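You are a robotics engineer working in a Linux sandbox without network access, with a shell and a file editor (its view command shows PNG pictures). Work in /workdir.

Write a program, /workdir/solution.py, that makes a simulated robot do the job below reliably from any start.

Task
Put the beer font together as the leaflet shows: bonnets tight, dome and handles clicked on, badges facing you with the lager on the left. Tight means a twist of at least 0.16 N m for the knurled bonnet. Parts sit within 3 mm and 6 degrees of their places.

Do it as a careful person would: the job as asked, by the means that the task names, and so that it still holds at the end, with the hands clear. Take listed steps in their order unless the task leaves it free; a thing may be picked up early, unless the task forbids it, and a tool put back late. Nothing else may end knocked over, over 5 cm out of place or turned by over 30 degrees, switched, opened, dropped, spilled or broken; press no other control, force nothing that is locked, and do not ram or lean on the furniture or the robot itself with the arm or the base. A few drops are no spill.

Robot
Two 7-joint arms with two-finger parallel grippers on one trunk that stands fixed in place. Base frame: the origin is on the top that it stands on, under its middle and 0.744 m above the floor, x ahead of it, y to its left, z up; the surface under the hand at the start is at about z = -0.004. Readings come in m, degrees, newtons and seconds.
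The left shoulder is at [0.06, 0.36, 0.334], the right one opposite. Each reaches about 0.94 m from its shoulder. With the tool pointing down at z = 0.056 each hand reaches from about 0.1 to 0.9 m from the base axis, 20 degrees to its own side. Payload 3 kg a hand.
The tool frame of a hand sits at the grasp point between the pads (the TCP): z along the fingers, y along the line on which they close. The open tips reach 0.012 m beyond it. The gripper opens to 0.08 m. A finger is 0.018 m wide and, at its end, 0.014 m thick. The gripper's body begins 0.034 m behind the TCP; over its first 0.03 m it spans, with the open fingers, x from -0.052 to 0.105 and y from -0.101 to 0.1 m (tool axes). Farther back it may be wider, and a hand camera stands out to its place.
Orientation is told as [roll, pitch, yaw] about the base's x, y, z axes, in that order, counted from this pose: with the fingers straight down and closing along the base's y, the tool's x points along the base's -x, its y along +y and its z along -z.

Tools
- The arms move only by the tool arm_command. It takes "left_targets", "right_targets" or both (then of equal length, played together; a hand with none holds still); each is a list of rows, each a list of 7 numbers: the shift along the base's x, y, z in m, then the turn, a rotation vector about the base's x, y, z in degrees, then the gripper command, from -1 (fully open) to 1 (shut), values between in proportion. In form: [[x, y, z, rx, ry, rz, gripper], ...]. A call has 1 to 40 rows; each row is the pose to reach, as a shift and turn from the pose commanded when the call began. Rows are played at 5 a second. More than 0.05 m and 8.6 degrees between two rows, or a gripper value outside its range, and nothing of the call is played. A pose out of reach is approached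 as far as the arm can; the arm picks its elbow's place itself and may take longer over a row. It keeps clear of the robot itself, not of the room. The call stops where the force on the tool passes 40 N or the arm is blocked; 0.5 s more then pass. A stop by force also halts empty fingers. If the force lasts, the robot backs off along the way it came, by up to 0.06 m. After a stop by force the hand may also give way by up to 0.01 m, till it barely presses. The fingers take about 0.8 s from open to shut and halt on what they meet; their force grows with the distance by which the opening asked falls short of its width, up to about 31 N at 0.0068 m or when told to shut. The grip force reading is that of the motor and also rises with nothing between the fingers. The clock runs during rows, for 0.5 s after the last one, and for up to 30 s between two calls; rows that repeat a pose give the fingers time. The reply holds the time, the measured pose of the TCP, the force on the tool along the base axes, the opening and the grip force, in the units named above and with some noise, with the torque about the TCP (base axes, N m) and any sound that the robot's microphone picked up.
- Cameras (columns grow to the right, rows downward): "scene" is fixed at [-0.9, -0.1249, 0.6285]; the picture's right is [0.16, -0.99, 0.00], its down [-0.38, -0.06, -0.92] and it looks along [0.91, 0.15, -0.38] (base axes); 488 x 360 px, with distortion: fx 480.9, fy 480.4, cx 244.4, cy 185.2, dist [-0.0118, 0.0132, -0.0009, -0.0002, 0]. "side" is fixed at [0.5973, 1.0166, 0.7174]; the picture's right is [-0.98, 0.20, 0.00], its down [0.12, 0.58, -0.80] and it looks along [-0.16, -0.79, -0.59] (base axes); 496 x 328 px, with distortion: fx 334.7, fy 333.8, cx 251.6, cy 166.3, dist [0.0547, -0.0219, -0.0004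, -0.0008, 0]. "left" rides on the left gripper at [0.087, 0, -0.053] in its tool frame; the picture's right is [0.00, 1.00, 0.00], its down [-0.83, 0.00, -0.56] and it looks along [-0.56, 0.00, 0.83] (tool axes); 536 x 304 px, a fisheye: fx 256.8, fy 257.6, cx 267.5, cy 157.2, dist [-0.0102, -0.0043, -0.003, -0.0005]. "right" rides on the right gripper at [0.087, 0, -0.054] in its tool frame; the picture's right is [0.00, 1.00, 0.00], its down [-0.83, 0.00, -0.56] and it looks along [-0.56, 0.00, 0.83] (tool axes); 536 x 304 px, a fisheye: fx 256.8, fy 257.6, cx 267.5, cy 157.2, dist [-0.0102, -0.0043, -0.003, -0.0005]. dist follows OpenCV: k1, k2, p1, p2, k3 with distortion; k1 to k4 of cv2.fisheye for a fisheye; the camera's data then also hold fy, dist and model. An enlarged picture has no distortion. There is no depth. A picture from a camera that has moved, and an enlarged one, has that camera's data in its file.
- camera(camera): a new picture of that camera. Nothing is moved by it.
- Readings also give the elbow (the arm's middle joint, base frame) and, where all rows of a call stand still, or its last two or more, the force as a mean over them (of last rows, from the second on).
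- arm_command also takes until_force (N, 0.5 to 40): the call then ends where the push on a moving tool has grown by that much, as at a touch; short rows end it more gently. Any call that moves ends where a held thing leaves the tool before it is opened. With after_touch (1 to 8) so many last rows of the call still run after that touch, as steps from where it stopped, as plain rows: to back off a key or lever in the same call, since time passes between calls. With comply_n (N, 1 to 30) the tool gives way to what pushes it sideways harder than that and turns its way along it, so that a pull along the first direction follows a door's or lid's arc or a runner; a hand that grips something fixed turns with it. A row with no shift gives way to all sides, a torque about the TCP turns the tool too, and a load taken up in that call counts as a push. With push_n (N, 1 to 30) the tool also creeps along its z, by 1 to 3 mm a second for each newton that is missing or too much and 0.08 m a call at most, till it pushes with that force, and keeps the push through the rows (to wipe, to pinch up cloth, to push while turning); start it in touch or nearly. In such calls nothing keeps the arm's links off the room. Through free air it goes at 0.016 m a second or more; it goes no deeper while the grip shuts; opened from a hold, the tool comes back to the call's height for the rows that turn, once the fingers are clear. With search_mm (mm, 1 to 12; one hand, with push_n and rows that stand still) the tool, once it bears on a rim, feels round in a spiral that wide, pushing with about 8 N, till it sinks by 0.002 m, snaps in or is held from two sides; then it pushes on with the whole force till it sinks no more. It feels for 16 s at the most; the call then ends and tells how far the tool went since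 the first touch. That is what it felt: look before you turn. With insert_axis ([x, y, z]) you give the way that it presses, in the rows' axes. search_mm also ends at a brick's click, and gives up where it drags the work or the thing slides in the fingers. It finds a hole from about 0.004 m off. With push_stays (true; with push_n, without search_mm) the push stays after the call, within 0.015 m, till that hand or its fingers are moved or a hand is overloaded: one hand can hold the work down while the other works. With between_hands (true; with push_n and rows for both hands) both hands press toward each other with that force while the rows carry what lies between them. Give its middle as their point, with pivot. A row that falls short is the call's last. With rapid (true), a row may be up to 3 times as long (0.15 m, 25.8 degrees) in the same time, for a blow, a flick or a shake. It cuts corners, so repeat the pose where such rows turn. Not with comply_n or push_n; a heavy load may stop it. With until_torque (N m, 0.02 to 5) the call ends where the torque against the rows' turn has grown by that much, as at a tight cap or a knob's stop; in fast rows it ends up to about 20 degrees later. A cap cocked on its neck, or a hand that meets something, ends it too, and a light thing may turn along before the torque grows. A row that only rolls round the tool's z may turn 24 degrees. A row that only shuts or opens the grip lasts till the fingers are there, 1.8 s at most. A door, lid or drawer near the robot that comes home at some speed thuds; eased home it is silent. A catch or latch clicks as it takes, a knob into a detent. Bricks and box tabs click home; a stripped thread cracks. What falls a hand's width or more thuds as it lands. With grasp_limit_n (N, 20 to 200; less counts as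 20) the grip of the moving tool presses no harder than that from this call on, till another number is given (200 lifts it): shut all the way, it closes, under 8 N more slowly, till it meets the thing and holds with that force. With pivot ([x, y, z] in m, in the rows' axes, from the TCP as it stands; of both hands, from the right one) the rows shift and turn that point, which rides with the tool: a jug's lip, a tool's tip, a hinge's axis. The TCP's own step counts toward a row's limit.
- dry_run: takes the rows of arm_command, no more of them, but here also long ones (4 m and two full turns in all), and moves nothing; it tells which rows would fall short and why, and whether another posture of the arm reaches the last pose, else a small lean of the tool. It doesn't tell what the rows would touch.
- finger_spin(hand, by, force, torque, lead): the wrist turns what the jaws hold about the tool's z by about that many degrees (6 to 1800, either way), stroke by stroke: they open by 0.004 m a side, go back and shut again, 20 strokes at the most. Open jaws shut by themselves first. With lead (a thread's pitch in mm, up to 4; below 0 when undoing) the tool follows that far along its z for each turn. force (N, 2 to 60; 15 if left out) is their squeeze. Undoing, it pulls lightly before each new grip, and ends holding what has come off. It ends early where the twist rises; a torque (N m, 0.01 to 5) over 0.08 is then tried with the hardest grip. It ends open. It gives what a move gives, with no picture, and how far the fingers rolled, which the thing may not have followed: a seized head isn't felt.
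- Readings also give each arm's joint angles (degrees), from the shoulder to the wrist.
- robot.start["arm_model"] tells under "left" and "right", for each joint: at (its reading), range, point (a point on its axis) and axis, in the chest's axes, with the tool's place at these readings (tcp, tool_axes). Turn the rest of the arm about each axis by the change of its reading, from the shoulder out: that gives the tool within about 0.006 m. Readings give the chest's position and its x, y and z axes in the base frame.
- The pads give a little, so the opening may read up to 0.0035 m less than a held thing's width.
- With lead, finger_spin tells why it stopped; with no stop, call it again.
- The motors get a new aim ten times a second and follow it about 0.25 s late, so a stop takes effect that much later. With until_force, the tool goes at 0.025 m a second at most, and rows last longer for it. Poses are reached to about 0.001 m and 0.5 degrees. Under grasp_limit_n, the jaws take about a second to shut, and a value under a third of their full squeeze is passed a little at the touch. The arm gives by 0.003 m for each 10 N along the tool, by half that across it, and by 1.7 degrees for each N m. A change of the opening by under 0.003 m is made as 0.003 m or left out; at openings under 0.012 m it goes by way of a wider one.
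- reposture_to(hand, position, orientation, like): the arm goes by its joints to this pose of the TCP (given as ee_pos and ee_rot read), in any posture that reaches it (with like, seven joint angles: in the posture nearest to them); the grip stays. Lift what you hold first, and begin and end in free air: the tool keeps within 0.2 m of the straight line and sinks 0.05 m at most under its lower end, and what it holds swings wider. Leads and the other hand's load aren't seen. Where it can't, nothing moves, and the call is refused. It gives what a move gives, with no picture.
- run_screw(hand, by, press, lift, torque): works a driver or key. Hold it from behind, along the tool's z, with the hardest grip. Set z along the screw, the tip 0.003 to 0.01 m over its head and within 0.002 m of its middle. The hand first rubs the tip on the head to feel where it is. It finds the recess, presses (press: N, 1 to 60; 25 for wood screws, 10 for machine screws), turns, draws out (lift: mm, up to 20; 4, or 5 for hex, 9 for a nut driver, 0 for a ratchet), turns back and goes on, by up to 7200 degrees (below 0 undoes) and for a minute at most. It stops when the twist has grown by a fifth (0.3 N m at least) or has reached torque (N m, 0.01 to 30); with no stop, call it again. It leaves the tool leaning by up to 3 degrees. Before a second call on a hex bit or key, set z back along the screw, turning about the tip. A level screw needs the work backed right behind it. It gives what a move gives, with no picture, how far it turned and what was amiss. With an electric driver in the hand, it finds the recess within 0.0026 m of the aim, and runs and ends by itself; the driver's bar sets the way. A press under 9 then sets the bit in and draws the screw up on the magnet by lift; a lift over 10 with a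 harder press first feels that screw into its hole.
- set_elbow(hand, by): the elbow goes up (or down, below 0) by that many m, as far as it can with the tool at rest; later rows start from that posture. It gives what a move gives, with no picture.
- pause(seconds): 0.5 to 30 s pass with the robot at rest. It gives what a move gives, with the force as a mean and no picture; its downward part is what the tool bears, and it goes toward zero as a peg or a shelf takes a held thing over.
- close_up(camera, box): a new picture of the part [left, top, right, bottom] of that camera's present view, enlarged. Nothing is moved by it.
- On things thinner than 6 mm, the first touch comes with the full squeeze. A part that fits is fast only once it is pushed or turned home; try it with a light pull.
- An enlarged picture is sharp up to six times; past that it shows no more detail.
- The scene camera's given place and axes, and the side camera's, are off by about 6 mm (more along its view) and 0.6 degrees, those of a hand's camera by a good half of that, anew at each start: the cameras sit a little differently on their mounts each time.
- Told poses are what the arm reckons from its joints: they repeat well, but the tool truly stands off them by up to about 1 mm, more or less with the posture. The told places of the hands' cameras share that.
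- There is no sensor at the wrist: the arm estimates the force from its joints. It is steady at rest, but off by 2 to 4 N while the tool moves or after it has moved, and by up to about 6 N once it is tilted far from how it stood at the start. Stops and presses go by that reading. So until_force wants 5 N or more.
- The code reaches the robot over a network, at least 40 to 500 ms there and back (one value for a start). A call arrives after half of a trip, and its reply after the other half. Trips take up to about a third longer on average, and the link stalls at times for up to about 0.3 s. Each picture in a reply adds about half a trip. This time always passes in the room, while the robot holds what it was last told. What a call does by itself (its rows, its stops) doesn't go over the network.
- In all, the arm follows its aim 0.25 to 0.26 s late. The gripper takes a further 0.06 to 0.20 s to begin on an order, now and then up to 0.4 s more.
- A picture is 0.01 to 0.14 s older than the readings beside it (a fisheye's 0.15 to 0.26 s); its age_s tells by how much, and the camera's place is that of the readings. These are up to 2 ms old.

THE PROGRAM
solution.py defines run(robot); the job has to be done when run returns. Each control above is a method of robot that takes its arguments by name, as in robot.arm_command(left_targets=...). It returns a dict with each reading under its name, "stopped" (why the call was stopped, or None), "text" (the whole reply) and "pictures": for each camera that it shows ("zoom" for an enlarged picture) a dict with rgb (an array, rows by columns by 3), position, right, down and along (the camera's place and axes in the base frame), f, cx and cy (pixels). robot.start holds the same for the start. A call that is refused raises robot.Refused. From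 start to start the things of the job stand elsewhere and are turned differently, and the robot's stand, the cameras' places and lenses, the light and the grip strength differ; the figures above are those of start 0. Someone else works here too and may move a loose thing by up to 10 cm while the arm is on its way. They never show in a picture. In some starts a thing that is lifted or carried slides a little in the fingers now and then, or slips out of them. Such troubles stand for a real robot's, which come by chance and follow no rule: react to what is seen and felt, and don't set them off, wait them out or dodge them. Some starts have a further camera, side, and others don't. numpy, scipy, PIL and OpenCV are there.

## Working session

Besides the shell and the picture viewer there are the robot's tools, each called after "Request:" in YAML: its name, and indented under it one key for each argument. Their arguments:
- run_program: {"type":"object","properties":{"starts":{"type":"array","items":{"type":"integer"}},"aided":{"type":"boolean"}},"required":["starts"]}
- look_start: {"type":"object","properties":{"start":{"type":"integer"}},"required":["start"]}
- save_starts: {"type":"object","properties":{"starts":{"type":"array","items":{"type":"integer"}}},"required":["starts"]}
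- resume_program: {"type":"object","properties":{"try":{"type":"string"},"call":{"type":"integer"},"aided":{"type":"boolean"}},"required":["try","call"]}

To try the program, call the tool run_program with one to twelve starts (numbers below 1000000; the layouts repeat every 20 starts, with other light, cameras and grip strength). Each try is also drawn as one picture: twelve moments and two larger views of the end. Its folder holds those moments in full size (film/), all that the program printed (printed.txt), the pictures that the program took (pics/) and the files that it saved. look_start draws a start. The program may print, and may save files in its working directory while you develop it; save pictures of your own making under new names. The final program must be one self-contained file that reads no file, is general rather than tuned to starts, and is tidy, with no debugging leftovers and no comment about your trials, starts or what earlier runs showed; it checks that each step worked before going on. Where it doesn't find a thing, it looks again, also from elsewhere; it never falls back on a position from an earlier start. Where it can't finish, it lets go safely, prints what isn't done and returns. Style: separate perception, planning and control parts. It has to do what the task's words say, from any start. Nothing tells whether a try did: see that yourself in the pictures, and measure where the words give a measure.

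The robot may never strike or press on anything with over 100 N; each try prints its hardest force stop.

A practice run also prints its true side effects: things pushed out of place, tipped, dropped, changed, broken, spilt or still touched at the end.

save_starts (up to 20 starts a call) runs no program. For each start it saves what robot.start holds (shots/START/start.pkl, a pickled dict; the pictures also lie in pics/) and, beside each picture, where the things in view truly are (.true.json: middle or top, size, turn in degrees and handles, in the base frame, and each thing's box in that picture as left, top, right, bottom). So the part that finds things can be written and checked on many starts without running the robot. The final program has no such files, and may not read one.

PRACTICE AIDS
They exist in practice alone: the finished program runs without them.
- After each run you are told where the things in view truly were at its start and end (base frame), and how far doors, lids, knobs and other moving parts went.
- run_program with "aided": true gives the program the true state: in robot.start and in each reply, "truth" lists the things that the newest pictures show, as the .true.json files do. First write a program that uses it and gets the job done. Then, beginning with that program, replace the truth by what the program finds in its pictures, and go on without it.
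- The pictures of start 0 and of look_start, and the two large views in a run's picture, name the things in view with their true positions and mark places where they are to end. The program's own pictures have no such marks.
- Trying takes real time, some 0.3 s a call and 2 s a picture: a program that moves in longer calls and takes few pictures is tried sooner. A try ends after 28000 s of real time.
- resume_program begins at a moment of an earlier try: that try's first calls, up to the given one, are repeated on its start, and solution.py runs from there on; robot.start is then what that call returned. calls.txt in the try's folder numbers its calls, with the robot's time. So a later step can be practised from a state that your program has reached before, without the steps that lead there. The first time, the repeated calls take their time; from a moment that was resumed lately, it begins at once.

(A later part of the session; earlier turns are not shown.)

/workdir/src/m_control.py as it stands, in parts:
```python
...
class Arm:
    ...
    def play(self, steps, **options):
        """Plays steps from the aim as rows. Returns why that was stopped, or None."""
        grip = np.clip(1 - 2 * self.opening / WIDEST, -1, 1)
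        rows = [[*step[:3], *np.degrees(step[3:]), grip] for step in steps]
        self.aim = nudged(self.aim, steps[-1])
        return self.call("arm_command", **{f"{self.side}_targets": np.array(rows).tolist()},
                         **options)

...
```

Request:
run_program:
  starts: [171,172,173,174,175,176,177,178,179,180]

```text
start 171: the program ran to its end; ended at 1361 s after 815 calls; force stops 0; side effects: none; picture: runs/066_start171/film.png
truly, at the start (base frame, m): steel drip tray middle [0.322, 0.383, 0.006], turned 15.0 degrees; black drip grid middle [0.122, 0.023, 0.004], turned -89.0 degrees; red seat seal middle [0.238, 0.218, -0.002], turned -157.0 degrees; white piston middle [0.237, -0.044, 0.018], turned -176.0 degrees; yellow lager badge middle [0.345, -0.121, 0.032], turned -96.0 degrees; red seat seal middle [0.553, 0.021, -0.002], turned 151.0 degrees; white piston middle [0.228, -0.218, 0.018], turned 27.0 degrees; green cider badge middle [0.336, -0.218, 0.032], turned -96.0 degrees; knurled bonnet middle [0.463, 0.284, 0.001], turned 175.0 degrees; black tap handle middle [0.483, -0.161, 0.005], turned 54.0 degrees; knurled bonnet middle [0.461, 0.42, 0.001], turned 83.0 degrees; black tap handle middle [0.453, -0.206, 0.005], turned 146.0 degrees; copper dome cap middle [0.371, 0.535, 0.008], turned 153.0 degrees; font leaflet middle [0.623, 0.357, 0.12], turned -98.0 degrees; pillar candle middle [0.952, -0.03, 0.168], turned 84.0 degrees; pillar candle middle [0.939, -0.159, 0.156], turned 84.0 degrees
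truly, at the end (base frame, m): steel drip tray middle [0.318, 0.104, 0.012], turned -96.0 degrees; black drip grid middle [0.318, 0.104, 0.026], turned 84.0 degrees; red seat seal middle [0.353, 0.161, 0.181], turned -156.0 degrees; white piston middle [0.353, 0.161, 0.21], turned 39.0 degrees; yellow lager badge middle [0.426, 0.154, 0.23], turned -95.0 degrees; red seat seal middle [0.341, 0.041, 0.181], turned 45.0 degrees; white piston middle [0.341, 0.04, 0.21], turned 130.0 degrees; green cider badge middle [0.415, 0.034, 0.23], turned -96.0 degrees; knurled bonnet middle [0.341, 0.041, 0.2], turned -62.0 degrees; black tap handle middle [0.353, 0.161, 0.252], turned -153.0 degrees; knurled bonnet middle [0.353, 0.162, 0.2], turned 0.0 degrees; black tap handle middle [0.341, 0.04, 0.252], turned -47.0 degrees; copper dome cap middle [0.42, 0.094, 0.232], turned 102.0 degrees
drip tray: done
drip grid: stopped (right hand): the held thing left the tool; the commanded pose is now the measured one
drip grid: done
left seal: done
left piston: done
left bonnet: done
right seal: done
right piston: done
right bonnet: done
dome: stopped in row 4 (left hand): the held thing left the tool; the commanded pose is now the measured one
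dome: stopped in row 4 (left hand): the held thing left the tool; the commanded pose is now the measured one
dome: stopped (left hand): the held thing left the tool; the commanded pose is now the measured one
lager badge: done
cider badge: done
left handle: done
right handle: stopped in row 4 (right hand): the held thing left the tool; the commanded pose is now the measured one
right handle: done
Not done: dome

start 172: the program ran to its end; ended at 1275 s after 631 calls; force stops 0; side effects: none; picture: runs/066_start172/film.png
truly, at the start (base frame, m): steel drip tray middle [0.215, 0.345, 0.005], turned 111.0 degrees; black drip grid middle [0.136, -0.182, 0.003], turned -75.0 degrees; red seat seal middle [0.35, 0.235, -0.003], turned 35.0 degrees; white piston middle [0.24, -0.322, 0.019], turned -102.0 degrees; yellow lager badge middle [0.302, -0.206, 0.035], turned -94.0 degrees; red seat seal middle [0.324, 0.19, -0.003], turned 62.0 degrees; white piston middle [0.579, -0.129, 0.019], turned 27.0 degrees; green cider badge middle [0.295, -0.314, 0.035], turned -94.0 degrees; knurled bonnet middle [0.403, 0.2, 0.0], turned 125.0 degrees; black tap handle middle [0.492, -0.109, 0.005], turned -165.0 degrees; knurled bonnet middle [0.413, 0.283, 0.0], turned 27.0 degrees; black tap handle middle [0.461, -0.269, 0.005], turned -106.0 degrees; copper dome cap middle [0.139, 0.053, 0.007], turned -138.0 degrees; font leaflet middle [0.583, 0.352, 0.115], turned -89.0 degrees
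truly, at the end (base frame, m): steel drip tray middle [0.265, 0.012, 0.012], turned -94.0 degrees; black drip grid middle [0.264, 0.012, 0.028], turned 86.0 degrees; red seat seal middle [0.301, 0.077, 0.199], turned 91.0 degrees; white piston middle [0.293, -0.057, 0.231], turned 153.0 degrees; yellow lager badge middle [0.382, 0.073, 0.252], turned -93.0 degrees; red seat seal middle [0.293, -0.057, 0.199], turned 77.0 degrees; white piston middle [0.301, 0.077, 0.231], turned -7.0 degrees; green cider badge middle [0.373, -0.061, 0.252], turned -94.0 degrees; knurled bonnet middle [0.293, -0.057, 0.22], turned -114.0 degrees; black tap handle middle [0.293, -0.057, 0.277], turned 38.0 degrees; knurled bonnet middle [0.301, 0.077, 0.22], turned -142.0 degrees; black tap handle middle [0.301, 0.077, 0.277], turned 152.0 degrees; copper dome cap middle [0.378, 0.005, 0.253], turned -172.0 degrees
drip tray: done
drip grid: done
left seal: done
left piston: done
left bonnet: done
right seal: done
right piston: done
right bonnet: done
dome: done
lager badge: done
cider badge: done
left handle: done
right handle: done
The font is put together.

start 173: the program ran to its end; ended at 1362 s after 680 calls; force stops 0; side effects: none; picture: runs/066_start173/film.png
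truly, at the start (base frame, m): steel drip tray middle [0.218, 0.549, 0.002], turned 53.0 degrees; black drip grid middle [0.161, -0.026, 0.0], turned 116.0 degrees; red seat seal middle [0.153, 0.163, -0.005], turned 39.0 degrees; white piston middle [0.263, -0.112, 0.015], turned 108.0 degrees; yellow lager badge middle [0.349, -0.046, 0.029], turned -84.0 degrees; red seat seal middle [0.224, 0.339, -0.005], turned -134.0 degrees; white piston middle [0.519, -0.157, 0.015], turned -158.0 degrees; green cider badge middle [0.36, -0.144, 0.029], turned -84.0 degrees; knurled bonnet middle [0.462, 0.22, -0.002], turned 35.0 degrees; black tap handle middle [0.42, 0.061, 0.002], turned 99.0 degrees; knurled bonnet middle [0.289, 0.364, -0.002], turned 151.0 degrees; black tap handle middle [0.515, -0.072, 0.002], turned -162.0 degrees; copper dome cap middle [0.379, 0.46, 0.004], turned -65.0 degrees; font leaflet middle [0.551, 0.513, 0.116], turned -84.0 degrees; pillar candle middle [0.937, 0.041, 0.153], turned 96.0 degrees; pillar candle middle [0.923, 0.17, 0.163], turned 96.0 degrees
truly, at the end (base frame, m): steel drip tray middle [0.275, 0.167, 0.008], turned -84.0 degrees; black drip grid middle [0.275, 0.167, 0.023], turned -84.0 degrees; red seat seal middle [0.296, 0.232, 0.178], turned 58.0 degrees; white piston middle [0.311, 0.11, 0.207], turned 18.0 degrees; yellow lager badge middle [0.37, 0.24, 0.227], turned -84.0 degrees; red seat seal middle [0.311, 0.11, 0.178], turned -167.0 degrees; white piston middle [0.297, 0.232, 0.207], turned -101.0 degrees; green cider badge middle [0.384, 0.119, 0.227], turned -83.0 degrees; knurled bonnet middle [0.311, 0.11, 0.197], turned 98.0 degrees; black tap handle middle [0.311, 0.11, 0.25], turned -22.0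 degrees; knurled bonnet middle [0.297, 0.232, 0.197], turned -116.0 degrees; black tap handle middle [0.297, 0.232, 0.25], turned -38.0 degrees; copper dome cap middle [0.378, 0.179, 0.228], turned -109.0 degrees
drip tray: done
drip grid: done
left seal: done
left piston: done
left bonnet: done
right seal: done
right piston: done
right bonnet: done
dome: done
lager badge: done
cider badge: done
left handle: done
right handle: done
The font is put together.

start 174: the program ran to its end; ended at 1406 s after 702 calls; force stops 0; side effects: none; picture: runs/066_start174/film.png
truly, at the start (base frame, m): steel drip tray middle [0.248, 0.365, 0.01], turned 5.0 degrees; black drip grid middle [0.128, 0.063, 0.008], turned 93.0 degrees; red seat seal middle [0.37, 0.242, 0.003], turned 19.0 degrees; white piston middle [0.451, -0.195, 0.022], turned -136.0 degrees; yellow lager badge middle [0.273, -0.126, 0.036], turned -95.0 degrees; red seat seal middle [0.451, 0.414, 0.003], turned 131.0 degrees; white piston middle [0.104, -0.165, 0.022], turned -93.0 degrees; green cider badge middle [0.265, -0.222, 0.036], turned -95.0 degrees; knurled bonnet middle [0.501, 0.148, 0.006], turned 161.0 degrees; black tap handle middle [0.395, -0.099, 0.01], turned 13.0 degrees; knurled bonnet middle [0.374, 0.332, 0.006], turned 97.0 degrees; black tap handle middle [0.381, -0.174, 0.015], turned 51.0 degrees; copper dome cap middle [0.172, 0.266, 0.012], turned 89.0 degrees; font leaflet middle [0.594, 0.415, 0.122], turned -94.0 degrees; pillar candle middle [0.867, -0.156, 0.162], turned 85.0 degrees; pillar candle middle [0.855, -0.285, 0.155], turned 85.0 degrees
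truly, at the end (base frame, m): steel drip tray middle [0.243, 0.099, 0.016], turned -95.0 degrees; black drip grid middle [0.244, 0.099, 0.03], turned -95.0 degrees; red seat seal middle [0.267, 0.038, 0.181], turned -113.0 degrees; white piston middle [0.277, 0.156, 0.21], turned 133.0 degrees; yellow lager badge middle [0.349, 0.149, 0.229], turned -95.0 degrees; red seat seal middle [0.277, 0.156, 0.181], turned 71.0 degrees; white piston middle [0.267, 0.038, 0.209], turned 53.0 degrees; green cider badge middle [0.338, 0.032, 0.229], turned -95.0 degrees; knurled bonnet middle [0.267, 0.038, 0.2], turned 86.0 degrees; black tap handle middle [0.267, 0.038, 0.251], turned -143.0 degrees; knurled bonnet middle [0.277, 0.156, 0.2], turned -118.0 degrees; black tap handle middle [0.278, 0.156, 0.251], turned -113.0 degrees; copper dome cap middle [0.344, 0.091, 0.23], turned 154.0 degrees
drip tray: done
drip grid: done
left seal: done
left piston: done
left bonnet: done
right seal: done
right piston: done
right bonnet: done
dome: done
lager badge: done
cider badge: done
left handle: done
right handle: done
The font is put together.

start 175: the program ran to its end; ended at 1032 s after 623 calls; force stops 0; side effects: none; picture: runs/066_start175/film.png
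truly, at the start (base frame, m): steel drip tray middle [0.159, 0.022, 0.004], turned -116.0 degrees; black drip grid middle [0.203, -0.218, 0.002], turned 83.0 degrees; red seat seal middle [0.144, -0.11, -0.003], turned -164.0 degrees; white piston middle [0.373, -0.153, 0.016], turned 80.0 degrees; yellow lager badge middle [0.375, -0.246, 0.03], turned -86.0 degrees; white piston middle [0.595, -0.22, 0.016], turned -1.0 degrees; green cider badge middle [0.381, -0.34, 0.03], turned -86.0 degrees; knurled bonnet middle [0.582, 0.07, 0.0], turned 1.0 degrees; black tap handle middle [0.531, -0.13, 0.004], turned -39.0 degrees; knurled bonnet middle [0.323, 0.27, 0.0], turned 59.0 degrees; black tap handle middle [0.545, -0.272, 0.004], turned -23.0 degrees; copper dome cap middle [0.229, 0.263, 0.006], turned 5.0 degrees; font leaflet middle [0.599, 0.318, 0.117], turned -89.0 degrees
truly, at the end (base frame, m): steel drip tray middle [0.312, -0.026, 0.01], turned 93.0 degrees; black drip grid middle [0.312, -0.026, 0.024], turned -86.0 degrees; white piston middle [0.344, -0.083, 0.2], turned 144.0 degrees; yellow lager badge middle [0.407, 0.038, 0.218], turned -87.0 degrees; white piston middle [0.337, 0.034, 0.2], turned -3.0 degrees; green cider badge middle [0.414, -0.078, 0.218], turned -87.0 degrees; knurled bonnet middle [0.344, -0.083, 0.19], turned -132.0 degrees; black tap handle middle [0.344, -0.083, 0.24], turned -178.0 degrees; knurled bonnet middle [0.337, 0.034, 0.19], turned 21.0 degrees; black tap handle middle [0.337, 0.034, 0.24], turned 102.0 degrees; copper dome cap middle [0.411, -0.02, 0.219], turned 39.0 degrees
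drip tray: done
drip grid: done
left seal: done
left piston: done
left bonnet: done
right seal: done
right piston: done
right bonnet: the bonnet is not where it was
right bonnet: done
dome: done
lager badge: done
cider badge: done
left handle: done
right handle: done
The font is put together.

start 176: the program ran to its end; ended at 1369 s after 673 calls; force stops 0; side effects: none; picture: runs/066_start176/film.png
truly, at the start (base frame, m): steel drip tray middle [0.119, 0.134, 0.01], turned 31.0 degrees; black drip grid middle [0.238, -0.21, 0.008], turned -58.0 degrees; red seat seal middle [0.364, 0.333, 0.003], turned 42.0 degrees; white piston middle [0.238, -0.045, 0.022], turned 48.0 degrees; yellow lager badge middle [0.352, -0.131, 0.035], turned -95.0 degrees; red seat seal middle [0.342, 0.382, 0.003], turned 92.0 degrees; white piston middle [0.471, -0.302, 0.022], turned -94.0 degrees; green cider badge middle [0.344, -0.225, 0.035], turned -95.0 degrees; knurled bonnet middle [0.47, 0.282, 0.006], turned -33.0 degrees; black tap handle middle [0.5, -0.061, 0.01], turned -76.0 degrees; knurled bonnet middle [0.499, 0.362, 0.006], turned 82.0 degrees; black tap handle middle [0.495, -0.165, 0.01], turned 30.0 degrees; copper dome cap middle [0.33, 0.479, 0.012], turned -115.0 degrees; font leaflet middle [0.673, 0.416, 0.131], turned -95.0 degrees; pillar candle middle [0.945, -0.161, 0.165], turned 85.0 degrees; pillar candle middle [0.933, -0.29, 0.155], turned 85.0 degrees
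truly, at the end (base frame, m): steel drip tray middle [0.323, 0.096, 0.016], turned -95.0 degrees; black drip grid middle [0.323, 0.095, 0.03], turned 85.0 degrees; red seat seal middle [0.356, 0.151, 0.178], turned -86.0 degrees; white piston middle [0.345, 0.035, 0.205], turned -38.0 degrees; yellow lager badge middle [0.426, 0.145, 0.224], turned -95.0 degrees; red seat seal middle [0.346, 0.034, 0.178], turned 36.0 degrees; white piston middle [0.356, 0.15, 0.205], turned 129.0 degrees; green cider badge middle [0.416, 0.028, 0.224], turned -95.0 degrees; knurled bonnet middle [0.346, 0.035, 0.196], turned 95.0 degrees; black tap handle middle [0.345, 0.035, 0.246], turned -121.0 degrees; knurled bonnet middle [0.356, 0.151, 0.196], turned -92.0 degrees; black tap handle middle [0.356, 0.15, 0.246], turned 165.0 degrees; copper dome cap middle [0.421, 0.087, 0.225], turned 108.0 degrees
drip tray: done
drip grid: done
left seal: done
left piston: done
left bonnet: done
right seal: done
right piston: done
right bonnet: done
dome: stopped in row 4 (left hand): the held thing left the tool; the commanded pose is now the measured one
dome: done
lager badge: done
cider badge: done
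left handle: stopped in row 4 (right hand): the held thing left the tool; the commanded pose is now the measured one
left handle: done
right handle: done
The font is put together.

start 177: the program ran to its end; ended at 1236 s after 680 calls; force stops 0; side effects: none; picture: runs/066_start177/film.png
truly, at the start (base frame, m): steel drip tray middle [0.169, 0.171, 0.01], turned -55.0 degrees; black drip grid middle [0.221, -0.377, 0.008], turned -106.0 degrees; red seat seal middle [0.435, 0.118, 0.002], turned 134.0 degrees; white piston middle [0.462, -0.247, 0.024], turned -109.0 degrees; yellow lager badge middle [0.334, -0.332, 0.039], turned -86.0 degrees; red seat seal middle [0.113, -0.086, 0.002], turned -172.0 degrees; white piston middle [0.354, -0.527, 0.024], turned 153.0 degrees; green cider badge middle [0.341, -0.44, 0.039], turned -86.0 degrees; knurled bonnet middle [0.339, 0.052, 0.005], turned -98.0 degrees; black tap handle middle [0.367, -0.281, 0.02], turned -6.0 degrees; knurled bonnet middle [0.366, 0.137, 0.005], turned 10.0 degrees; black tap handle middle [0.462, -0.345, 0.015], turned 43.0 degrees; copper dome cap middle [0.331, 0.271, 0.012], turned -46.0 degrees; font leaflet middle [0.573, 0.25, 0.13], turned -86.0 degrees
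truly, at the end (base frame, m): steel drip tray middle [0.269, -0.119, 0.016], turned 94.0 degrees; black drip grid middle [0.268, -0.12, 0.032], turned 94.0 degrees; red seat seal middle [0.297, -0.052, 0.203], turned 100.0 degrees; white piston middle [0.305, -0.185, 0.235], turned -26.0 degrees; yellow lager badge middle [0.378, -0.047, 0.256], turned -87.0 degrees; red seat seal middle [0.305, -0.185, 0.203], turned -150.0 degrees; white piston middle [0.297, -0.051, 0.235], turned -97.0 degrees; green cider badge middle [0.386, -0.18, 0.256], turned -86.0 degrees; knurled bonnet middle [0.306, -0.185, 0.224], turned 176.0 degrees; black tap handle middle [0.305, -0.185, 0.281], turned -66.0 degrees; knurled bonnet middle [0.297, -0.051, 0.224], turned -115.0 degrees; black tap handle middle [0.297, -0.051, 0.281], turned 110.0 degrees; copper dome cap middle [0.382, -0.113, 0.257], turned 37.0 degrees
drip tray: done
drip grid: done
left seal: done
left piston: done
left bonnet: done
right seal: done
right piston: done
right bonnet: done
dome: done
lager badge: done
cider badge: done
left handle: done
right handle: done
The font is put together.

start 178: the program ran to its end; ended at 1176 s after 649 calls; force stops 1, the hardest at 40 N; side effects: none; picture: runs/066_start178/film.png
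truly, at the start (base frame, m): steel drip tray middle [0.111, 0.162, 0.003], turned -42.0 degrees; black drip grid middle [0.216, -0.279, 0.001], turned 37.0 degrees; red seat seal middle [0.388, 0.126, -0.005], turned 13.0 degrees; white piston middle [0.407, -0.228, 0.026], turned -7.0 degrees; yellow lager badge middle [0.367, -0.236, 0.029], turned -89.0 degrees; red seat seal middle [0.415, 0.359, -0.005], turned 127.0 degrees; white piston middle [0.339, -0.12, 0.022], turned 71.0 degrees; green cider badge middle [0.369, -0.335, 0.029], turned -89.0 degrees; knurled bonnet middle [0.395, 0.287, -0.002], turned 24.0 degrees; black tap handle middle [0.535, -0.193, 0.002], turned 22.0 degrees; knurled bonnet middle [0.405, 0.198, -0.002], turned -46.0 degrees; black tap handle middle [0.536, -0.285, 0.002], turned 170.0 degrees; copper dome cap middle [0.304, 0.36, 0.005], turned -171.0 degrees; font leaflet middle [0.632, 0.321, 0.118], turned -89.0 degrees
truly, at the end (base frame, m): steel drip tray middle [0.313, -0.017, 0.009], turned 91.0 degrees; black drip grid middle [0.312, -0.017, 0.024], turned -89.0 degrees; red seat seal middle [0.344, -0.077, 0.18], turned 103.0 degrees; white piston middle [0.341, 0.046, 0.209], turned 159.0 degrees; yellow lager badge middle [0.415, 0.047, 0.229], turned -89.0 degrees; red seat seal middle [0.341, 0.045, 0.18], turned -133.0 degrees; white piston middle [0.343, -0.077, 0.209], turned 154.0 degrees; green cider badge middle [0.419, -0.076, 0.229], turned -89.0 degrees; knurled bonnet middle [0.344, -0.077, 0.199], turned 73.0 degrees; black tap handle middle [0.343, -0.077, 0.252], turned -156.0 degrees; knurled bonnet middle [0.341, 0.046, 0.199], turned -15.0 degrees; black tap handle middle [0.341, 0.046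, 0.252], turned 146.0 degrees; copper dome cap middle [0.417, -0.014, 0.23], turned -29.0 degrees
drip tray: done
drip grid: done
left seal: done
left piston: done
left bonnet: done
right seal: done
right piston: done
right bonnet: the bonnet is not where it was
right bonnet: done
dome: done
lager badge: done
cider badge: done
left handle: done
right handle: done
The font is put together.

start 179: the program ran to its end; ended at 1114 s after 638 calls; force stops 0; side effects: none; picture: runs/066_start179/film.png
truly, at the start (base frame, m): steel drip tray middle [0.299, 0.411, 0.003], turned 179.0 degrees; black drip grid middle [0.157, -0.124, 0.001], turned -23.0 degrees; red seat seal middle [0.487, -0.097, -0.005], turned -14.0 degrees; white piston middle [0.434, -0.309, 0.027], turned 143.0 degrees; yellow lager badge middle [0.35, -0.151, 0.031], turned -95.0 degrees; red seat seal middle [0.516, 0.023, -0.005], turned 36.0 degrees; white piston middle [0.519, -0.04, 0.017], turned -84.0 degrees; green cider badge middle [0.341, -0.253, 0.031], turned -95.0 degrees; knurled bonnet middle [0.283, 0.221, -0.001], turned -10.0 degrees; black tap handle middle [0.477, -0.162, 0.008], turned 67.0 degrees; knurled bonnet middle [0.446, 0.268, -0.001], turned -16.0 degrees; black tap handle middle [0.504, -0.291, 0.003], turned 137.0 degrees; copper dome cap middle [0.358, 0.292, 0.005], turned 118.0 degrees; font leaflet middle [0.654, 0.387, 0.118], turned -98.0 degrees; pillar candle middle [0.945, -0.183, 0.155], turned 85.0 degrees; pillar candle middle [0.934, -0.312, 0.146], turned 85.0 degrees
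truly, at the end (base frame, m): steel drip tray middle [0.319, 0.071, 0.009], turned 85.0 degrees; black drip grid middle [0.318, 0.071, 0.025], turned 85.0 degrees; red seat seal middle [0.354, 0.132, 0.187], turned -130.0 degrees; white piston middle [0.354, 0.132, 0.218], turned 166.0 degrees; yellow lager badge middle [0.431, 0.126, 0.238], turned -95.0 degrees; red seat seal middle [0.343, 0.005, 0.187], turned -122.0 degrees; white piston middle [0.344, 0.005, 0.217], turned 162.0 degrees; green cider badge middle [0.42, -0.002, 0.238], turned -95.0 degrees; knurled bonnet middle [0.354, 0.132, 0.207], turned -83.0 degrees; black tap handle middle [0.344, 0.005, 0.262], turned 141.0 degrees; knurled bonnet middle [0.343, 0.005, 0.207], turned -138.0 degrees; black tap handle middle [0.354, 0.133, 0.262], turned 138.0 degrees; copper dome cap middle [0.426, 0.062, 0.239], turned 104.0 degrees
drip tray: done
drip grid: done
left seal: done
left piston: done
left bonnet: done
right seal: done
right piston: done
right bonnet: done
dome: done
lager badge: done
cider badge: done
left handle: done
right handle: done
The font is put together.

start 180: the program ran to its end; ended at 1532 s after 681 calls; force stops 0; side effects: none; picture: runs/066_start180/film.png
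truly, at the start (base frame, m): steel drip tray middle [0.437, 0.467, 0.008], turned 157.0 degrees; black drip grid middle [-0.059, 0.15, 0.006], turned -170.0 degrees; red seat seal middle [0.198, 0.075, 0.0], turned 0.0 degrees; white piston middle [0.336, -0.084, 0.021], turned -158.0 degrees; yellow lager badge middle [0.135, -0.001, 0.035], turned -139.0 degrees; red seat seal middle [0.379, 0.264, 0.0], turned 91.0 degrees; white piston middle [0.122, -0.078, 0.031], turned 108.0 degrees; green cider badge middle [0.059, -0.066, 0.035], turned -139.0 degrees; knurled bonnet middle [0.473, 0.035, 0.003], turned -125.0 degrees; black tap handle middle [0.212, -0.089, 0.013], turned 16.0 degrees; knurled bonnet middle [0.547, 0.021, 0.003], turned -35.0 degrees; black tap handle middle [0.149, -0.197, 0.008], turned 105.0 degrees; copper dome cap middle [0.602, 0.298, 0.01], turned 168.0 degrees; pillar candle middle [0.637, -0.354, 0.172], turned 41.0 degrees; pillar candle middle [0.539, -0.439, 0.164], turned 41.0 degrees
truly, at the end (base frame, m): steel drip tray middle [0.269, 0.18, 0.014], turned -140.0 degrees; black drip grid middle [0.269, 0.18, 0.029], turned 40.0 degrees; red seat seal middle [0.242, 0.117, 0.188], turned -26.0 degrees; white piston middle [0.337, 0.198, 0.217], turned -74.0 degrees; yellow lager badge middle [0.386, 0.141, 0.238], turned -139.0 degrees; red seat seal middle [0.337, 0.198, 0.188], turned -6.0 degrees; white piston middle [0.242, 0.117, 0.217], turned 140.0 degrees; green cider badge middle [0.291, 0.06, 0.238], turned -139.0 degrees; knurled bonnet middle [0.336, 0.198, 0.207], turned -92.0 degrees; black tap handle middle [0.337, 0.198, 0.261], turned 50.0 degrees; knurled bonnet middle [0.242, 0.117, 0.207],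 turned 129.0 degrees; black tap handle middle [0.242, 0.117, 0.261], turned -25.0 degrees; copper dome cap middle [0.338, 0.1, 0.239], turned 128.0 degrees; lighter button middle [0.25, -1.057, 0.151], slid to -0.0 (shut 0.0, open 0.003); gas lighter middle [0.27, -1.039, 0.132], turned 41.0 degrees
truly, parts that move: lighter button slides from 0 (shut) to 3 (open) mm: -0 at the start, -0 to -0 on the way, -0 at the end
drip tray: done
drip grid: done
left seal: done
left piston: done
left bonnet: done
right seal: done
right piston: done
right bonnet: done
dome: done
lager badge: done
cider badge: done
left handle: done
right handle: done
The font is put together.
```

```bash
cd /workdir/runs/066_start171; ls; ls pics | wc -l; head -3 calls.txt | cut -c1-300; grep -n -i 'left the tool\|snap\|heard' calls.txt | cut -c1-260 | head -20
```

```text
calls.txt
film
film.png
pics
printed.txt
solution.py
482
1 3.1 s reposture_to
2 4.2 s pause
3 4.2 s close_up
```

View /workdir/runs/066_start171/film.png

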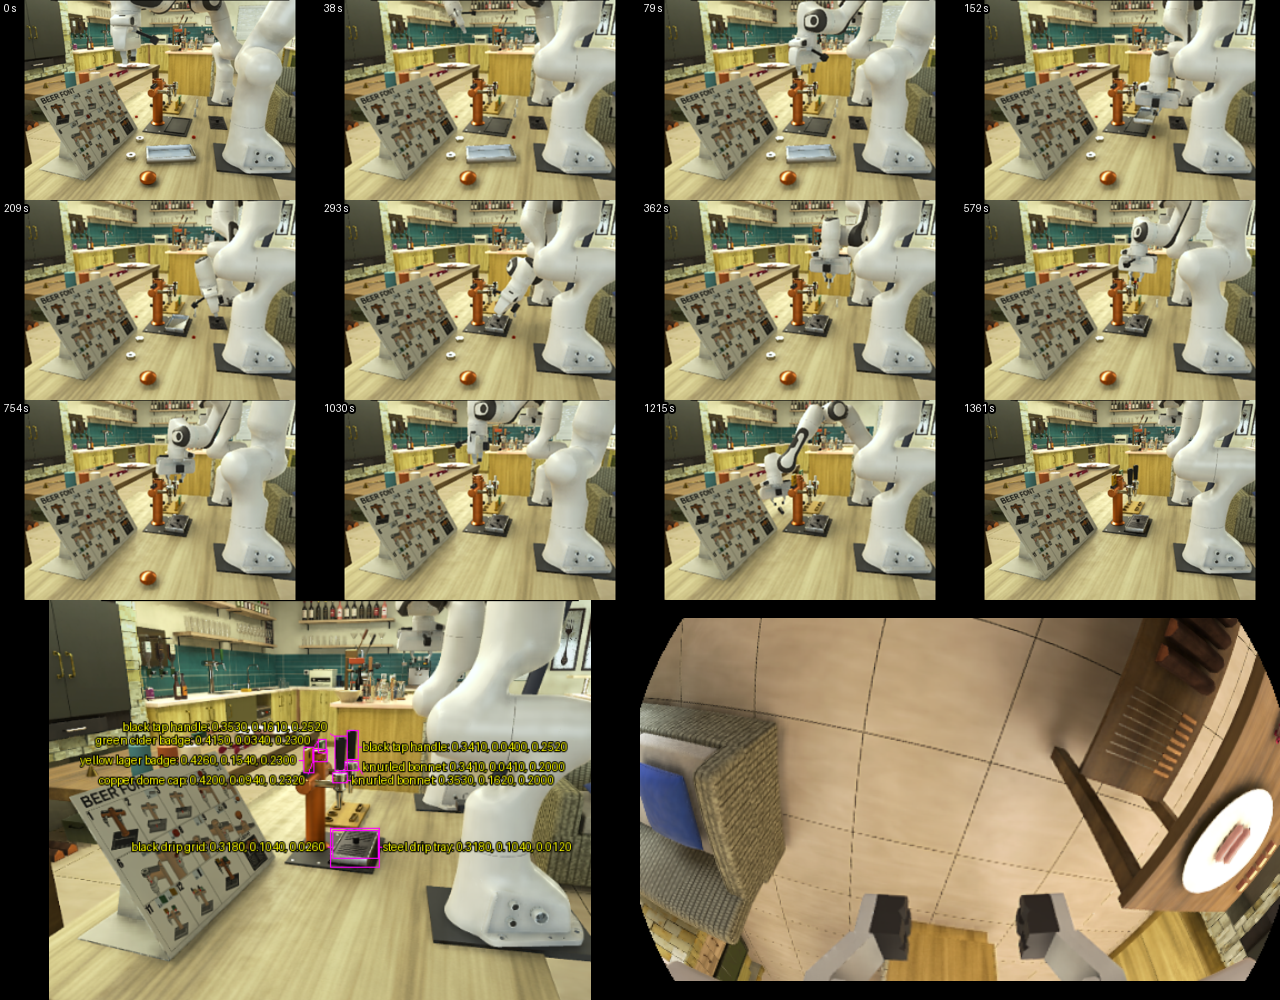

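```bash
cd /workdir/runs/066_start171; awk '$2>760 && $2<1060' calls.txt | cut -c1-200 | awk '{printf "%s | ", $0} END{print ""}' | sed 's/ s / /g; s/arm_command/cmd/g; s/close_up/pic/g; s/reposture_to/rep/g'; ls pics | tail -3
```

```text
440 779.6 finger_spin | 441 781.0 cmd | 442 782.0 cmd | 443 783.6 cmd | 444 790.4 cmd | 445 791.9 cmd | 446 793.9 cmd | 447 795.0 pause | 448 795.1 pic | 449 797.3 cmd | 450 798.3 pause | 451 798.4 pic | 452 800.6 cmd | 453 803.7 rep | 454 806.7 rep | 455 807.7 pause | 456 807.8 pic | 457 810.4 cmd | 458 811.5 pause | 459 811.6 pic | 460 814.2 cmd | 461 816.3 cmd | 462 817.9 cmd | 463 818.9 pause | 464 819.0 pic | 465 825.0 rep | 466 826.1 pause | 467 826.1 pic | 468 826.2 pic | 469 826.4 pic | 470 826.5 pic | 471 829.5 rep | 472 830.6 pause | 473 830.7 pic | 474 830.8 pic | 475 830.9 pic | 476 831.0 pic | 477 836.9 cmd | 478 839.2 rep | 479 841.3 rep | 480 842.4 pause | 481 842.5 pic | 482 845.1 cmd | 483 846.2 pause | 484 846.2 pic | 485 847.7 cmd | 486 849.8 cmd | 487 851.9 cmd | 488 853.5 cmd | 489 854.5 pause | 490 854.6 pic | 491 858.9 rep | 492 860.9 rep | 493 862.0 pause | 494 862.1 pic | 495 862.2 pic | 496 862.3 pic | 497 862.4 pic | 498 865.5 rep | 499 866.6 pause | 500 866.7 pic | 501 866.8 pic | 502 866.9 pic | 503 867.0 pic | 504 872.0 cmd | 505 874.3 rep | 506 876.6 rep | 507 877.7 pause | 508 877.7 pic | 509 880.3 cmd | 510 881.4 pause | 511 881.5 pic | 512 883.1 cmd | 513 885.3 cmd | 514 887.2 cmd | 515 888.6 cmd | 516 890.0 cmd | 517 891.0 pause | 518 891.1 pic | 519 893.5 rep | 520 894.5 pause | 521 894.6 pic | 522 898.5 rep | 523 902.3 rep | 524 903.3 pause | 525 903.4 pic | 526 903.5 pic | 527 903.6 pic | 528 903.7 pic | 529 908.0 rep | 530 909.1 pause | 531 909.2 pic | 532 909.3 pic | 533 909.4 pic | 534 909.5 pic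 | 535 913.5 cmd | 536 915.2 rep | 537 916.3 pause | 538 916.3 pic | 539 918.9 cmd | 540 920.0 pause | 541 920.1 pic | 542 921.6 cmd | 543 923.8 cmd | 544 925.4 cmd | 545 926.8 cmd | 546 928.3 cmd | 547 929.4 pause | 548 929.5 pic | 549 932.6 rep | 550 933.7 pause | 551 933.8 pic | 552 936.0 cmd | 553 937.0 pause | 554 937.1 pic | 555 937.3 pic | 556 939.0 cmd | 557 939.8 cmd | 558 941.3 cmd | 559 945.8 cmd | 560 947.0 cmd | 561 947.7 cmd | 562 950.4 cmd | 563 951.9 cmd | 564 953.9 cmd | 565 955.0 pause | 566 955.0 pic | 567 957.2 cmd | 568 958.3 pause | 569 958.3 pic | 570 960.8 cmd | 571 961.8 rep | 572 962.9 pause | 573 962.9 pic | 574 965.5 cmd | 575 966.6 pause | 576 966.7 pic | 577 967.9 cmd | 578 970.1 cmd | 579 971.7 cmd | 580 972.4 cmd | 581 974.8 cmd | 582 976.2 cmd | 583 978.2 cmd | 584 979.3 pause | 585 979.3 pic | 586 981.5 cmd | 587 982.6 pause | 588 982.7 pic | 589 988.5 rep | 590 989.5 pause | 591 989.6 pic | 592 992.2 cmd | 593 993.3 pause | 594 993.4 pic | 595 996.0 cmd | 596 997.6 cmd | 597 998.3 cmd | 598 1000.6 cmd | 599 1002.0 cmd | 600 1004.0 cmd | 601 1005.0 pause | 602 1005.1 pic | 603 1007.3 cmd | 604 1008.4 pause | 605 1008.5 pic | 606 1010.5 rep | 607 1011.6 pause | 608 1011.6 pic | 609 1014.2 cmd | 610 1015.3 pause | 611 1015.4 pic | 612 1018.0 cmd | 613 1019.3 cmd | 614 1020.1 cmd | 615 1022.5 cmd | 616 1023.9 cmd | 617 1025.9 cmd | 618 1027.0 pause | 619 1027.0 pic | 620 1029.2 cmd | 621 1030.3 pause | 622 1030.4 pic | 623 1032.8 cmd | 624 1036.4 rep | 625 1037.5 pause | 626 1037.6 pic | 627 1040.2 cmd | 628 1041.2 pause | 629 1041.3 pic | 630 1042.8 cmd | 631 1045.0 cmd | 632 1046.5 cmd | 633 1047.9 cmd | 634 1049.5 cmd | 635 1050.5 pause | 636 1050.6 pic | 637 1052.3 rep | 638 1054.6 rep | 639 1055.6 pause | 640 1055.7 pic | 641 1058.7 cmd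 | 642 1059.7 pause | 643 1059.8 pic | 
861_zoom.png
864_zoom.json
864_zoom.png
```

```bash
cd /workdir; ls runs | grep -E 'start(11|31|71|91|111|131|151)$'; cat dev/dbg.py; cat dev/lg.sh
```

```text
018_start11
019_start11
022_start11
035_start31
038_start71
043_start91
050_start111
051_start111
052_start111
053_start111
055_start131
061_start151

import pickle, time, os
np.set_printoptions(suppress=True,linewidth=200,precision=2)
class Spy:
    "logs every call; keeps the pictures' data"
    def __init__(s,robot):
        s.r=robot;s.start=robot.start;s.Refused=robot.Refused;s.n=0;s.f=open('log.txt','w');s.t0=time.time();s.truth=[];s.k=0;s.setbacks=0;s.dump=open('fits.pkl','wb');s.views=open('views.pkl','wb')
    def log(s,*a):
        print(*a,file=s.f,flush=True)
    def __getattr__(s,name):
        def call(**kw):
            side=kw.get('hand') or kw.get('camera') or ('left' if 'left_targets' in kw else 'right' if 'right_targets' in kw else s.__dict__.get('side','left'))
            s.side=side
            brief=' '.join(f'{k}={v}' if not k.endswith('targets') else f'{len(v)}x{np.round(np.array(v[-1][:3])*1e3,1).tolist()}' for k,v in kw.items() if k not in('hand','camera','position','orientation','like','box','seconds'))
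            try: o=getattr(s.r,name)(**kw)
            except s.Refused as e:
                s.log('REFUSED',name,side,np.round(kw.get('like',[])),np.round(kw.get('position',[]),3),e);raise
            s.n+=1
            if s.n>globals().get('MAX_CALLS',1100): raise SystemExit
            if 'time' in o:
                std=('stopped','text','time','pictures','truth','chest position','chest axes','head pan, tilt')
                extra={k:v for k,v in o.items() if k not in std and not k.startswith(('left_','right_')) and 'joints allow' not in k and not k.startswith(('stopped in','stops so far','the hardest','hardest press')) and 'fingers rolled' not in k}
                s.log(f"  #{s.n} t{o['time']:.0f}/{time.time()-s.t0:.0f}",name[:5],side[0],brief,np.round(np.array(o[side+'_ee_pos'])*1e3,1).tolist(),'F',o[side+'_force'],'w',round(o[side+'_width']*1e3,1),o[side+'_gripper_force'],np.round(o[side+'_joint angles']).astype(int).tolist() if name=='reposture_to' else '','LIKE '+str(np.round(kw['like'])) if 'like' in kw and np.abs(np.array(kw['like'])-o[side+'_joint angles']).max()>8 else '','M',o[side+'_moment'],'R',o[side+'_ee_rot'],'STOP '+o['stopped'][11:].replace(' hand): the force on the tool changed by as much as was asked',' uf)').replace('; the commanded pose now lies on the row\'s line, as far along as the tool got','') if o['stopped'] else '','EXTRA '+str(extra) if extra else '')
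                if name=='finger_spin' or o['stopped'] or 'search_mm' in kw: print(s.n,o['text'],file=open('texts.txt','a'))
            if o.get('truth'): s.truth=o['truth'];print(s.n,o['truth'],file=open('truth.txt','a'))
            return o
        return call
def pack(v):
    return dict(n=v.n,f=v.focal,cx=v.centre[0],cy=v.centre[1],told=v.told,side=v.camera.arm.side,corr=v.camera.correction.copy(),cast=getattr(v.camera,'cast',None),hand=(v.tool,v.opening),more=v.hand)
def _tile(v,th,others,size=300):
    k=size/max(v.rgb.shape[:2]);im=cv2.resize((255*(v.rgb[...,::-1]/255.)**0.75).astype(np.uint8),None,fx=k,fy=k,interpolation=cv2.INTER_AREA)
    P,_=v.outline(th,v.pixel_size(th.ball()[0])*9,others)
    for u,w in (v.project(P)+.5)*k-.5: cv2.circle(im,(int(u*16),int(w*16)),8,(0,255,0),-1,cv2.LINE_AA,4)
    return im[::-1,::-1]
def _install(S):
    import sys
    G=globals();depth=[0]
    e0=Camera.enlarge
    def enlarge(self,box):
        v=e0(self,box);v.n=S.n;pickle.dump((S.n,cv2.imencode('.jpg',v.rgb,[cv2.IMWRITE_JPEG_QUALITY,95])[1],pack(v)),S.views);S.views.flush();return v
    Camera.enlarge=enlarge
    def wrapfit(name,oi):
        f0=G[name]
        def f(*a,**k):
            depth[0]+=1
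            try: r=f0(*a,**k)
            finally: depth[0]-=1
            g,V=a[:2]
            if depth[0]==0 and 0<len(V)<=4 and g.kind!='pads':
                th=r[1] if isinstance(r,tuple) else r;oth=a[oi] if len(a)>oi else k.get('others',());S.k+=1
                R=V[-1].tool[:3,:3];who=sys._getframe(1).f_code.co_name
                c=g.drawn(g.ball()[0]) if g.kind!='font' else g.drawn(V[-1].tool[:3,3])
                S.log(f'FIT{S.k} {who} {g.kind} tool-d',(th.point(c)-g.point(c))@R*1e3,np.degrees(difference(g.pose,th.pose)[3:]@R),f's{th.scale/g.scale:.3f} g{grade(g,V,.0004,oth):.2f}>{grade(th,V,.0004,oth):.2f}',f'm{r[0]:.2f}' if isinstance(r,tuple) else '')
                cv2.imwrite(f'f{S.k}.jpg',np.hstack([_tile(v,th,oth) for v in V]))
                pickle.dump((S.k,who,g,th,[pack(v) for v in V],list(oth)),S.dump);S.dump.flush()
            return r
        G[name]=f
    wrapfit('fit',4);wrapfit('settle',4)
    for n,i in (('find_in_hand',9),('find_seated',2),('find_from_near',2)):
        if n in G: wrapfit(n,i)
    s0=Scene.seek
    def seek(self,name,views,*a,**k):
        t=time.time();depth[0]+=1
        try: r=s0(self,name,views,*a,**k)
        finally: depth[0]-=1
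        S.log('SEEK',name,len(views),[(round(float(m),2),(th.ball()[0]*1e3).round().tolist(),round(float(th.axis[2]),2)) for m,th in r],f'{time.time()-t:.0f}s')
        pickle.dump(([pack(v) for v in views],self),open(f'seek{S.n}_{name[:4]}.pkl','wb'));return r
    Scene.seek=seek
    c0=Planner.choose
    def choose(self,parts,step,*a,**k):
        t=time.time();pickle.dump((self.scene,step),open(f'scene{S.n}.pkl','wb'));r=c0(self,parts,step,*a,**k)
        S.log(f'CHOOSE @{S.n}',step.title,r and (r[1].side,'tilt',round(angle_between(r[2].grip[:3,2],-UP)*np.sign(r[2].grip[2,0]+1e-9)),round(float(r[2].cost),2),round(float(r[3].cost),2),round(float(r[3].opening),3)),f'{time.time()-t:.0f}s');return r
    Planner.choose=choose
    def after(cls,name,fn):
        f0=getattr(cls,name)
        def f(self,*a,**k):
            r=f0(self,*a,**k);fn(r,self,*a);return r
        setattr(cls,name,f)
    def true(kind,near):
        c=[x for x in S.truth if kind in x['name']]
        return min(c,key=lambda x:length(x['centre']-near)) if c else None
    def cmp(th):
        m=th.point(th.drawn(th.corners()).min(0)/2+th.drawn(th.corners()).max(0)/2);x=true(th.kind,m)
        return '' if not x else f"true-belief {((x['centre']-m)*1e3).round(1)} tilt {x.get('tilt',0)}/{angle_between(th.axis,UP):.0f}"
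    after(Fitter,'enter',lambda r,self,arm,step,font,*a:S.log('ENTER',step.title,r,font.drawn(arm.held.origin)-step.seat,cmp(arm.held)))
    after(Fitter,'fasten',lambda r,self,arm,step,*a:S.log('FASTEN',step.title,r))
    after(Handler,'check_load',lambda r,self,arm:S.log('LOAD',cmp(arm.held)))
    after(Fitter,'seen_on_seat',lambda r,self,step,font,views:S.log('SEEN',step.title,r and (step.is_home(font,r),font.drawn(r.origin)-step.seat,cmp(r))))
    after(Planner,'to_regrasp',lambda r,self,part:S.log('MEND',part.kind,r.arm.side,r.hold.cost,r.approach.cost))
    after(Planner,'to_shift',lambda r,self,part,seat:S.log('SHIFT',part.kind,r[0],r[1] and (r[1].arm.side,r[1].hold.cost,r[1].stopover.pose[:3,3].round(3))))
    after(Scout,'read',lambda r,self,b:S.log('READ',r is b))
    if 'DROPS' in G:
        # DROPS: {step title: list of moments ('low' / 'high')}; opens the fingers behind the program's back
        def drop(self,arm):
            if G['DROPS'].get(S.step) and G['DROPS'][S.step][0]==sys._getframe(1).f_locals['when']:
                G['DROPS'][S.step].pop(0);S.log('DROP',arm.load.kind,(arm.pose[:3,3]*1e3).round())
                arm.set_opening(min(arm.width+.02,.08));arm.rest(1);arm.set_opening(0.);S.setbacks-=2
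        t0=Handler.take
        def take(self,plan):
            t0(self,plan);when='low';drop(self,plan.arm)
            if plan.arm.width<.001: self.check_load(plan.arm)
        Handler.take=take
        r0=Arm.reposture
        def reposture(self,q):
            r=r0(self,q);when='high'
            if self.load and r:
                drop(None,self)
                if self.width<.001: raise Setback('left the tool')
            return r
        Arm.reposture=reposture
    i0=Setback.__init__
    def init(self,*a):
        i0(self,*a)
        if not isinstance(self,Refusal): S.log('SETBACK',*a);S.setbacks+=1
        if S.setbacks>G.get('MAX_SETBACKS',9): raise SystemExit
    Setback.__init__=init
    for c in list(G.values()):
        if isinstance(c,type) and c.__module__==Job.__module__ and c.__name__!='Job':
            c.__module__='__main__';setattr(sys.modules['__main__'],c.__name__,c)
    d0=Job.do
    def do(self,step):
        pickle.dump((self.rig.scene,[(a.camera.correction,a.camera.cast,a.parked,a.opening,a.load) for a in self.rig.arms],step.title,S.start0),open(f'state{S.n}.pkl','wb'))
        S.log(f'STEP @{S.n}',step.title);S.step=step.title
        if step.title in G.get('SKIP',()): return False
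        if step.title==G.get('STOP_AT'): raise SystemExit
        return d0(self,step)
    Job.do=do
    if 'RESUME' in G:
        scene,arms,title,S.start=pickle.loads(G['RESUME'])
        def prepare(self):
            self.rig.planner.scene=scene;self.fitter=Fitter(self.rig)
            scene.font.solids=font_shape();scene.stand.solids=stand_shape()
            for t in scene.loose+list(scene.fitted.values()): t.solids=KINDS[t.kind].solids
            for a,x in zip(self.rig.arms,arms): a.camera.correction,a.camera.cast,a.parked,a.opening,a.load=x
            self.steps[:]=self.steps[[s.title for s in self.steps].index(title):];self.rig.arms[0].rest()
        Job.prepare=prepare
    S.start0={k:v for k,v in S.start.items() if k!='truth'}
    S.start0['pictures']={k:dict(p,rgb=np.zeros((*p['rgb'].shape[:2],0),np.uint8)) for k,p in S.start['pictures'].items()}
_run=run
def run(robot):
    S=Spy(robot);_install(S)
    try: _run(S)
    except SystemExit: pass
#!/bin/bash
# usage: lg.sh RUN [lo hi] : events only, or all calls between two call numbers
d=$(ls -d /workdir/runs/*$1* | tail -1)
if [ -z "$2" ]; then grep -E "^[A-Z]|EXTRA|LIKE|STOP" $d/log.txt | grep -vE "^STEP|STOP.* uf\)" ; else awk -v lo=$2 -v hi=$3 '/^  #/{n=substr($1,2)+0} n>=lo&&n<=hi' $d/log.txt | grep -v " pause "; fi | sed -E 's/^ +//; s/ +/ /g; s/, /,/g; s/\[ /[/g; s/ \]/]/g; s/t[0-9]+\/[0-9]+ //; s/arm_c //; s/until_force/uf/; s/tool-d //; s/true-belief /T/; s/find_//; s/np.float64//g; s/np.(True|False)_/\1/g; s/array//g' | if [ -z "$M" ]; then sed -E 's/M \[[^]]*\] R \[[^]]*\]//'; else cat; fi | cut -c1-${W:-210}
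```

```bash
cd /workdir/runs; for d in 055_start131 061_start151 053_start111; do echo $d; grep -B9 -A1 'FASTEN dome' $d/log.txt | sed -E 's/^ +//; s/ +/ /g; s/, /,/g; s/M \[[^]]*\] R/R/' | cut -c1-230; done
```

```text
055_start131
FIT47 font_near font tool-d [-0.53 -0.62 -0.47] [-0.08 -0.01 -0.02] s1.000 g0.28>0.45 
FIT48 check_load dome tool-d [ 0.2 -0.12 -0.07] [-0.09 -0.45 0. ] s1.004 g0.44>0.48 m0.46
LOAD 
#480 t940/1532 arm_c l 2x[-0.5,0.7,-21.5] until_force=12 [419.9,93.4,251.8] F [0.0,0.2,0.6] w 50.1 37.8 R [0.0,0.6,154.4] 
#481 t941/1533 arm_c l 1x[-0.1,0.2,-3.7] until_force=12 [419.8,93.3,248.7] F [0.2,-0.6,0.7] w 50.1 37.5 R [0.0,0.5,153.9] 
#482 t944/1536 arm_c l 11x[0.0,0.0,-22.6] until_force=7 [419.7,93.5,238.5] F [-0.2,1.2,1.2] w 50.1 37.6 R [0.0,0.5,153.9] STOP row 8 (left uf) 
ENTER dome True [-0.04 -0.19 1.02] 
#483 t945/1537 arm_c l 1x[0.0,0.0,0.0] [419.6,93.6,238.6] F [-0.5,1.1,0.5] w 50.1 37.5 R [0.0,0.5,153.9] 
#484 t948/1540 arm_c l 18x[0.0,0.0,-28.0] until_force=29 [419.8,94.0,237.1] F [-0.6,1.5,0.3] w 50.1 37.8 R [-0.2,0.8,154.1] STOP row 10 (left uf) EXTRA {'heard': 'snap'}
FASTEN dome True
#485 t949/1542 arm_c l 3x[0.0,0.0,0.0] [419.0,93.8,237.0] F [-0.5,1.1,0.5] w 65.1 0.0 R [0.1,0.4,154.1] 
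061_start151
#455 t938/1323 arm_c l 5x[0.1,0.5,-40.2] until_force=12 [420.4,94.0,273.9] F [-0.6,-0.4,1.1] w 49.8 29.4 R [0.2,1.6,-25.7] 
#456 t940/1324 pause l [420.3,94.0,274.0] F [-0.4,-0.3,1.1] w 49.8 29.2 R [0.2,1.6,-25.7] 
FIT45 font_near font tool-d [-0.24 -0.17 -0.06] [ 0.02 -0.01 0. ] s1.000 g0.49>0.55 
FIT46 check_load dome tool-d [ 0.16 0.17 -0.33] [0.02 0.18 0. ] s1.012 g0.30>0.41 m0.33
LOAD 
#459 t942/1328 arm_c l 2x[0.2,-0.5,-22.1] until_force=12 [420.5,94.0,251.5] F [-2.7,0.3,0.1] w 49.8 28.4 R [0.2,1.6,-25.7] 
#460 t943/1329 arm_c l 1x[-0.1,-0.7,-3.6] until_force=12 [420.7,92.8,247.7] F [-1.7,-0.6,-0.6] w 49.8 28.7 R [0.2,1.6,-25.8] 
#461 t946/1331 arm_c l 11x[0.0,0.0,-22.6] until_force=7 [420.9,93.0,238.6] F [-1.1,0.4,-0.5] w 49.8 29.0 R [0.2,1.6,-25.7] STOP row 8 (left uf) 
ENTER dome True [ 0.48 -0.25 1.28] 
FASTEN dome False
#462 t947/1332 arm_c l 3x[0.0,0.0,0.0] [420.9,93.0,238.6] F [-1.5,-0.1,-0.8] w 64.7 0.0 R [0.2,1.6,-25.3] 
--
#474 t968/1346 pause l [420.2,93.8,273.8] F [-2.0,1.8,0.3] w 64.7 0.0 R [0.0,-0.1,154.4] 
FIT48 font_near font tool-d [-0.34 0.46 -0.15] [ 0.07 -0. -0.01] s1.000 g0.33>0.50 
FIT49 seen_on_seat dome tool-d [ 0.4 0.39 -1.27] [ 0.03 0.89 -0.01] s1.000 g0.40>0.55 m0.55
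SEEN dome (True,array([ 0.46,-0.58,1.3 ]),'')
#476 t969/1348 arm_c l 1x[-0.4,-0.5,1.4] [420.5,92.9,275.2] F [-2.0,2.1,-0.5] w 64.7 0.2 R [0.0,-0.1,154.4] 
#477 t972/1349 arm_c l 8x[0.0,0.0,-36.0] until_force=7 [420.0,92.9,239.1] F [-1.5,0.0,-0.4] w 64.7 0.0 R [0.0,-0.1,154.4] 
#478 t973/1350 arm_c l 3x[0.0,0.0,0.0] grasp_limit_n=200 [420.1,93.3,239.2] F [-1.6,0.5,-0.4] w 49.8 28.5 R [0.0,-0.1,154.4] 
#479 t974/1351 arm_c l 1x[0.0,0.0,-0.1] [420.1,93.3,239.2] F [-1.7,0.6,-0.5] w 49.8 28.6 R [0.0,-0.1,154.4] 
#480 t977/1354 arm_c l 18x[0.0,0.0,-28.0] until_force=29 [420.8,93.5,235.7] F [-0.9,0.6,-0.3] w 49.8 28.7 R [0.0,0.5,154.1] STOP row 11 (left uf) EXTRA {'heard': 'snap'}
FASTEN dome True
#481 t978/1355 arm_c l 3x[0.0,0.0,0.0] [419.9,93.2,235.9] F [-1.3,1.9,-1.0] w 64.7 0.1 R [0.0,0.1,154.1] 
053_start111
```

```bash
cd /workdir/runs/066_start171; python3 - <<'PY'
import glob,json,cv2,numpy as np
calls=[l.split() for l in open('calls.txt')]
pc=[int(c[0]) for c in calls if c[3]=='close_up']
fs=sorted(glob.glob('pics/*_zoom.png'))
print(len(pc),len(fs))
m=dict(zip(pc[-len(fs):],fs))
sel=[459,464,484,490,511,518,521,541,548,555,566,576,585,594,602,619]
T=[]
for n in sel:
    im=cv2.imread(m[n]);im=cv2.resize(im,(320,320),interpolation=cv2.INTER_AREA)[::-1,::-1].copy();cv2.putText(im,str(n),(5,20),0,.7,(255,255,255),2);T.append(im)
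cv2.imwrite('/workdir/v/a.png',np.vstack([np.hstack(T[i:i+4]) for i in range(0,16,4)]))
PY
```

```text
237 237
```

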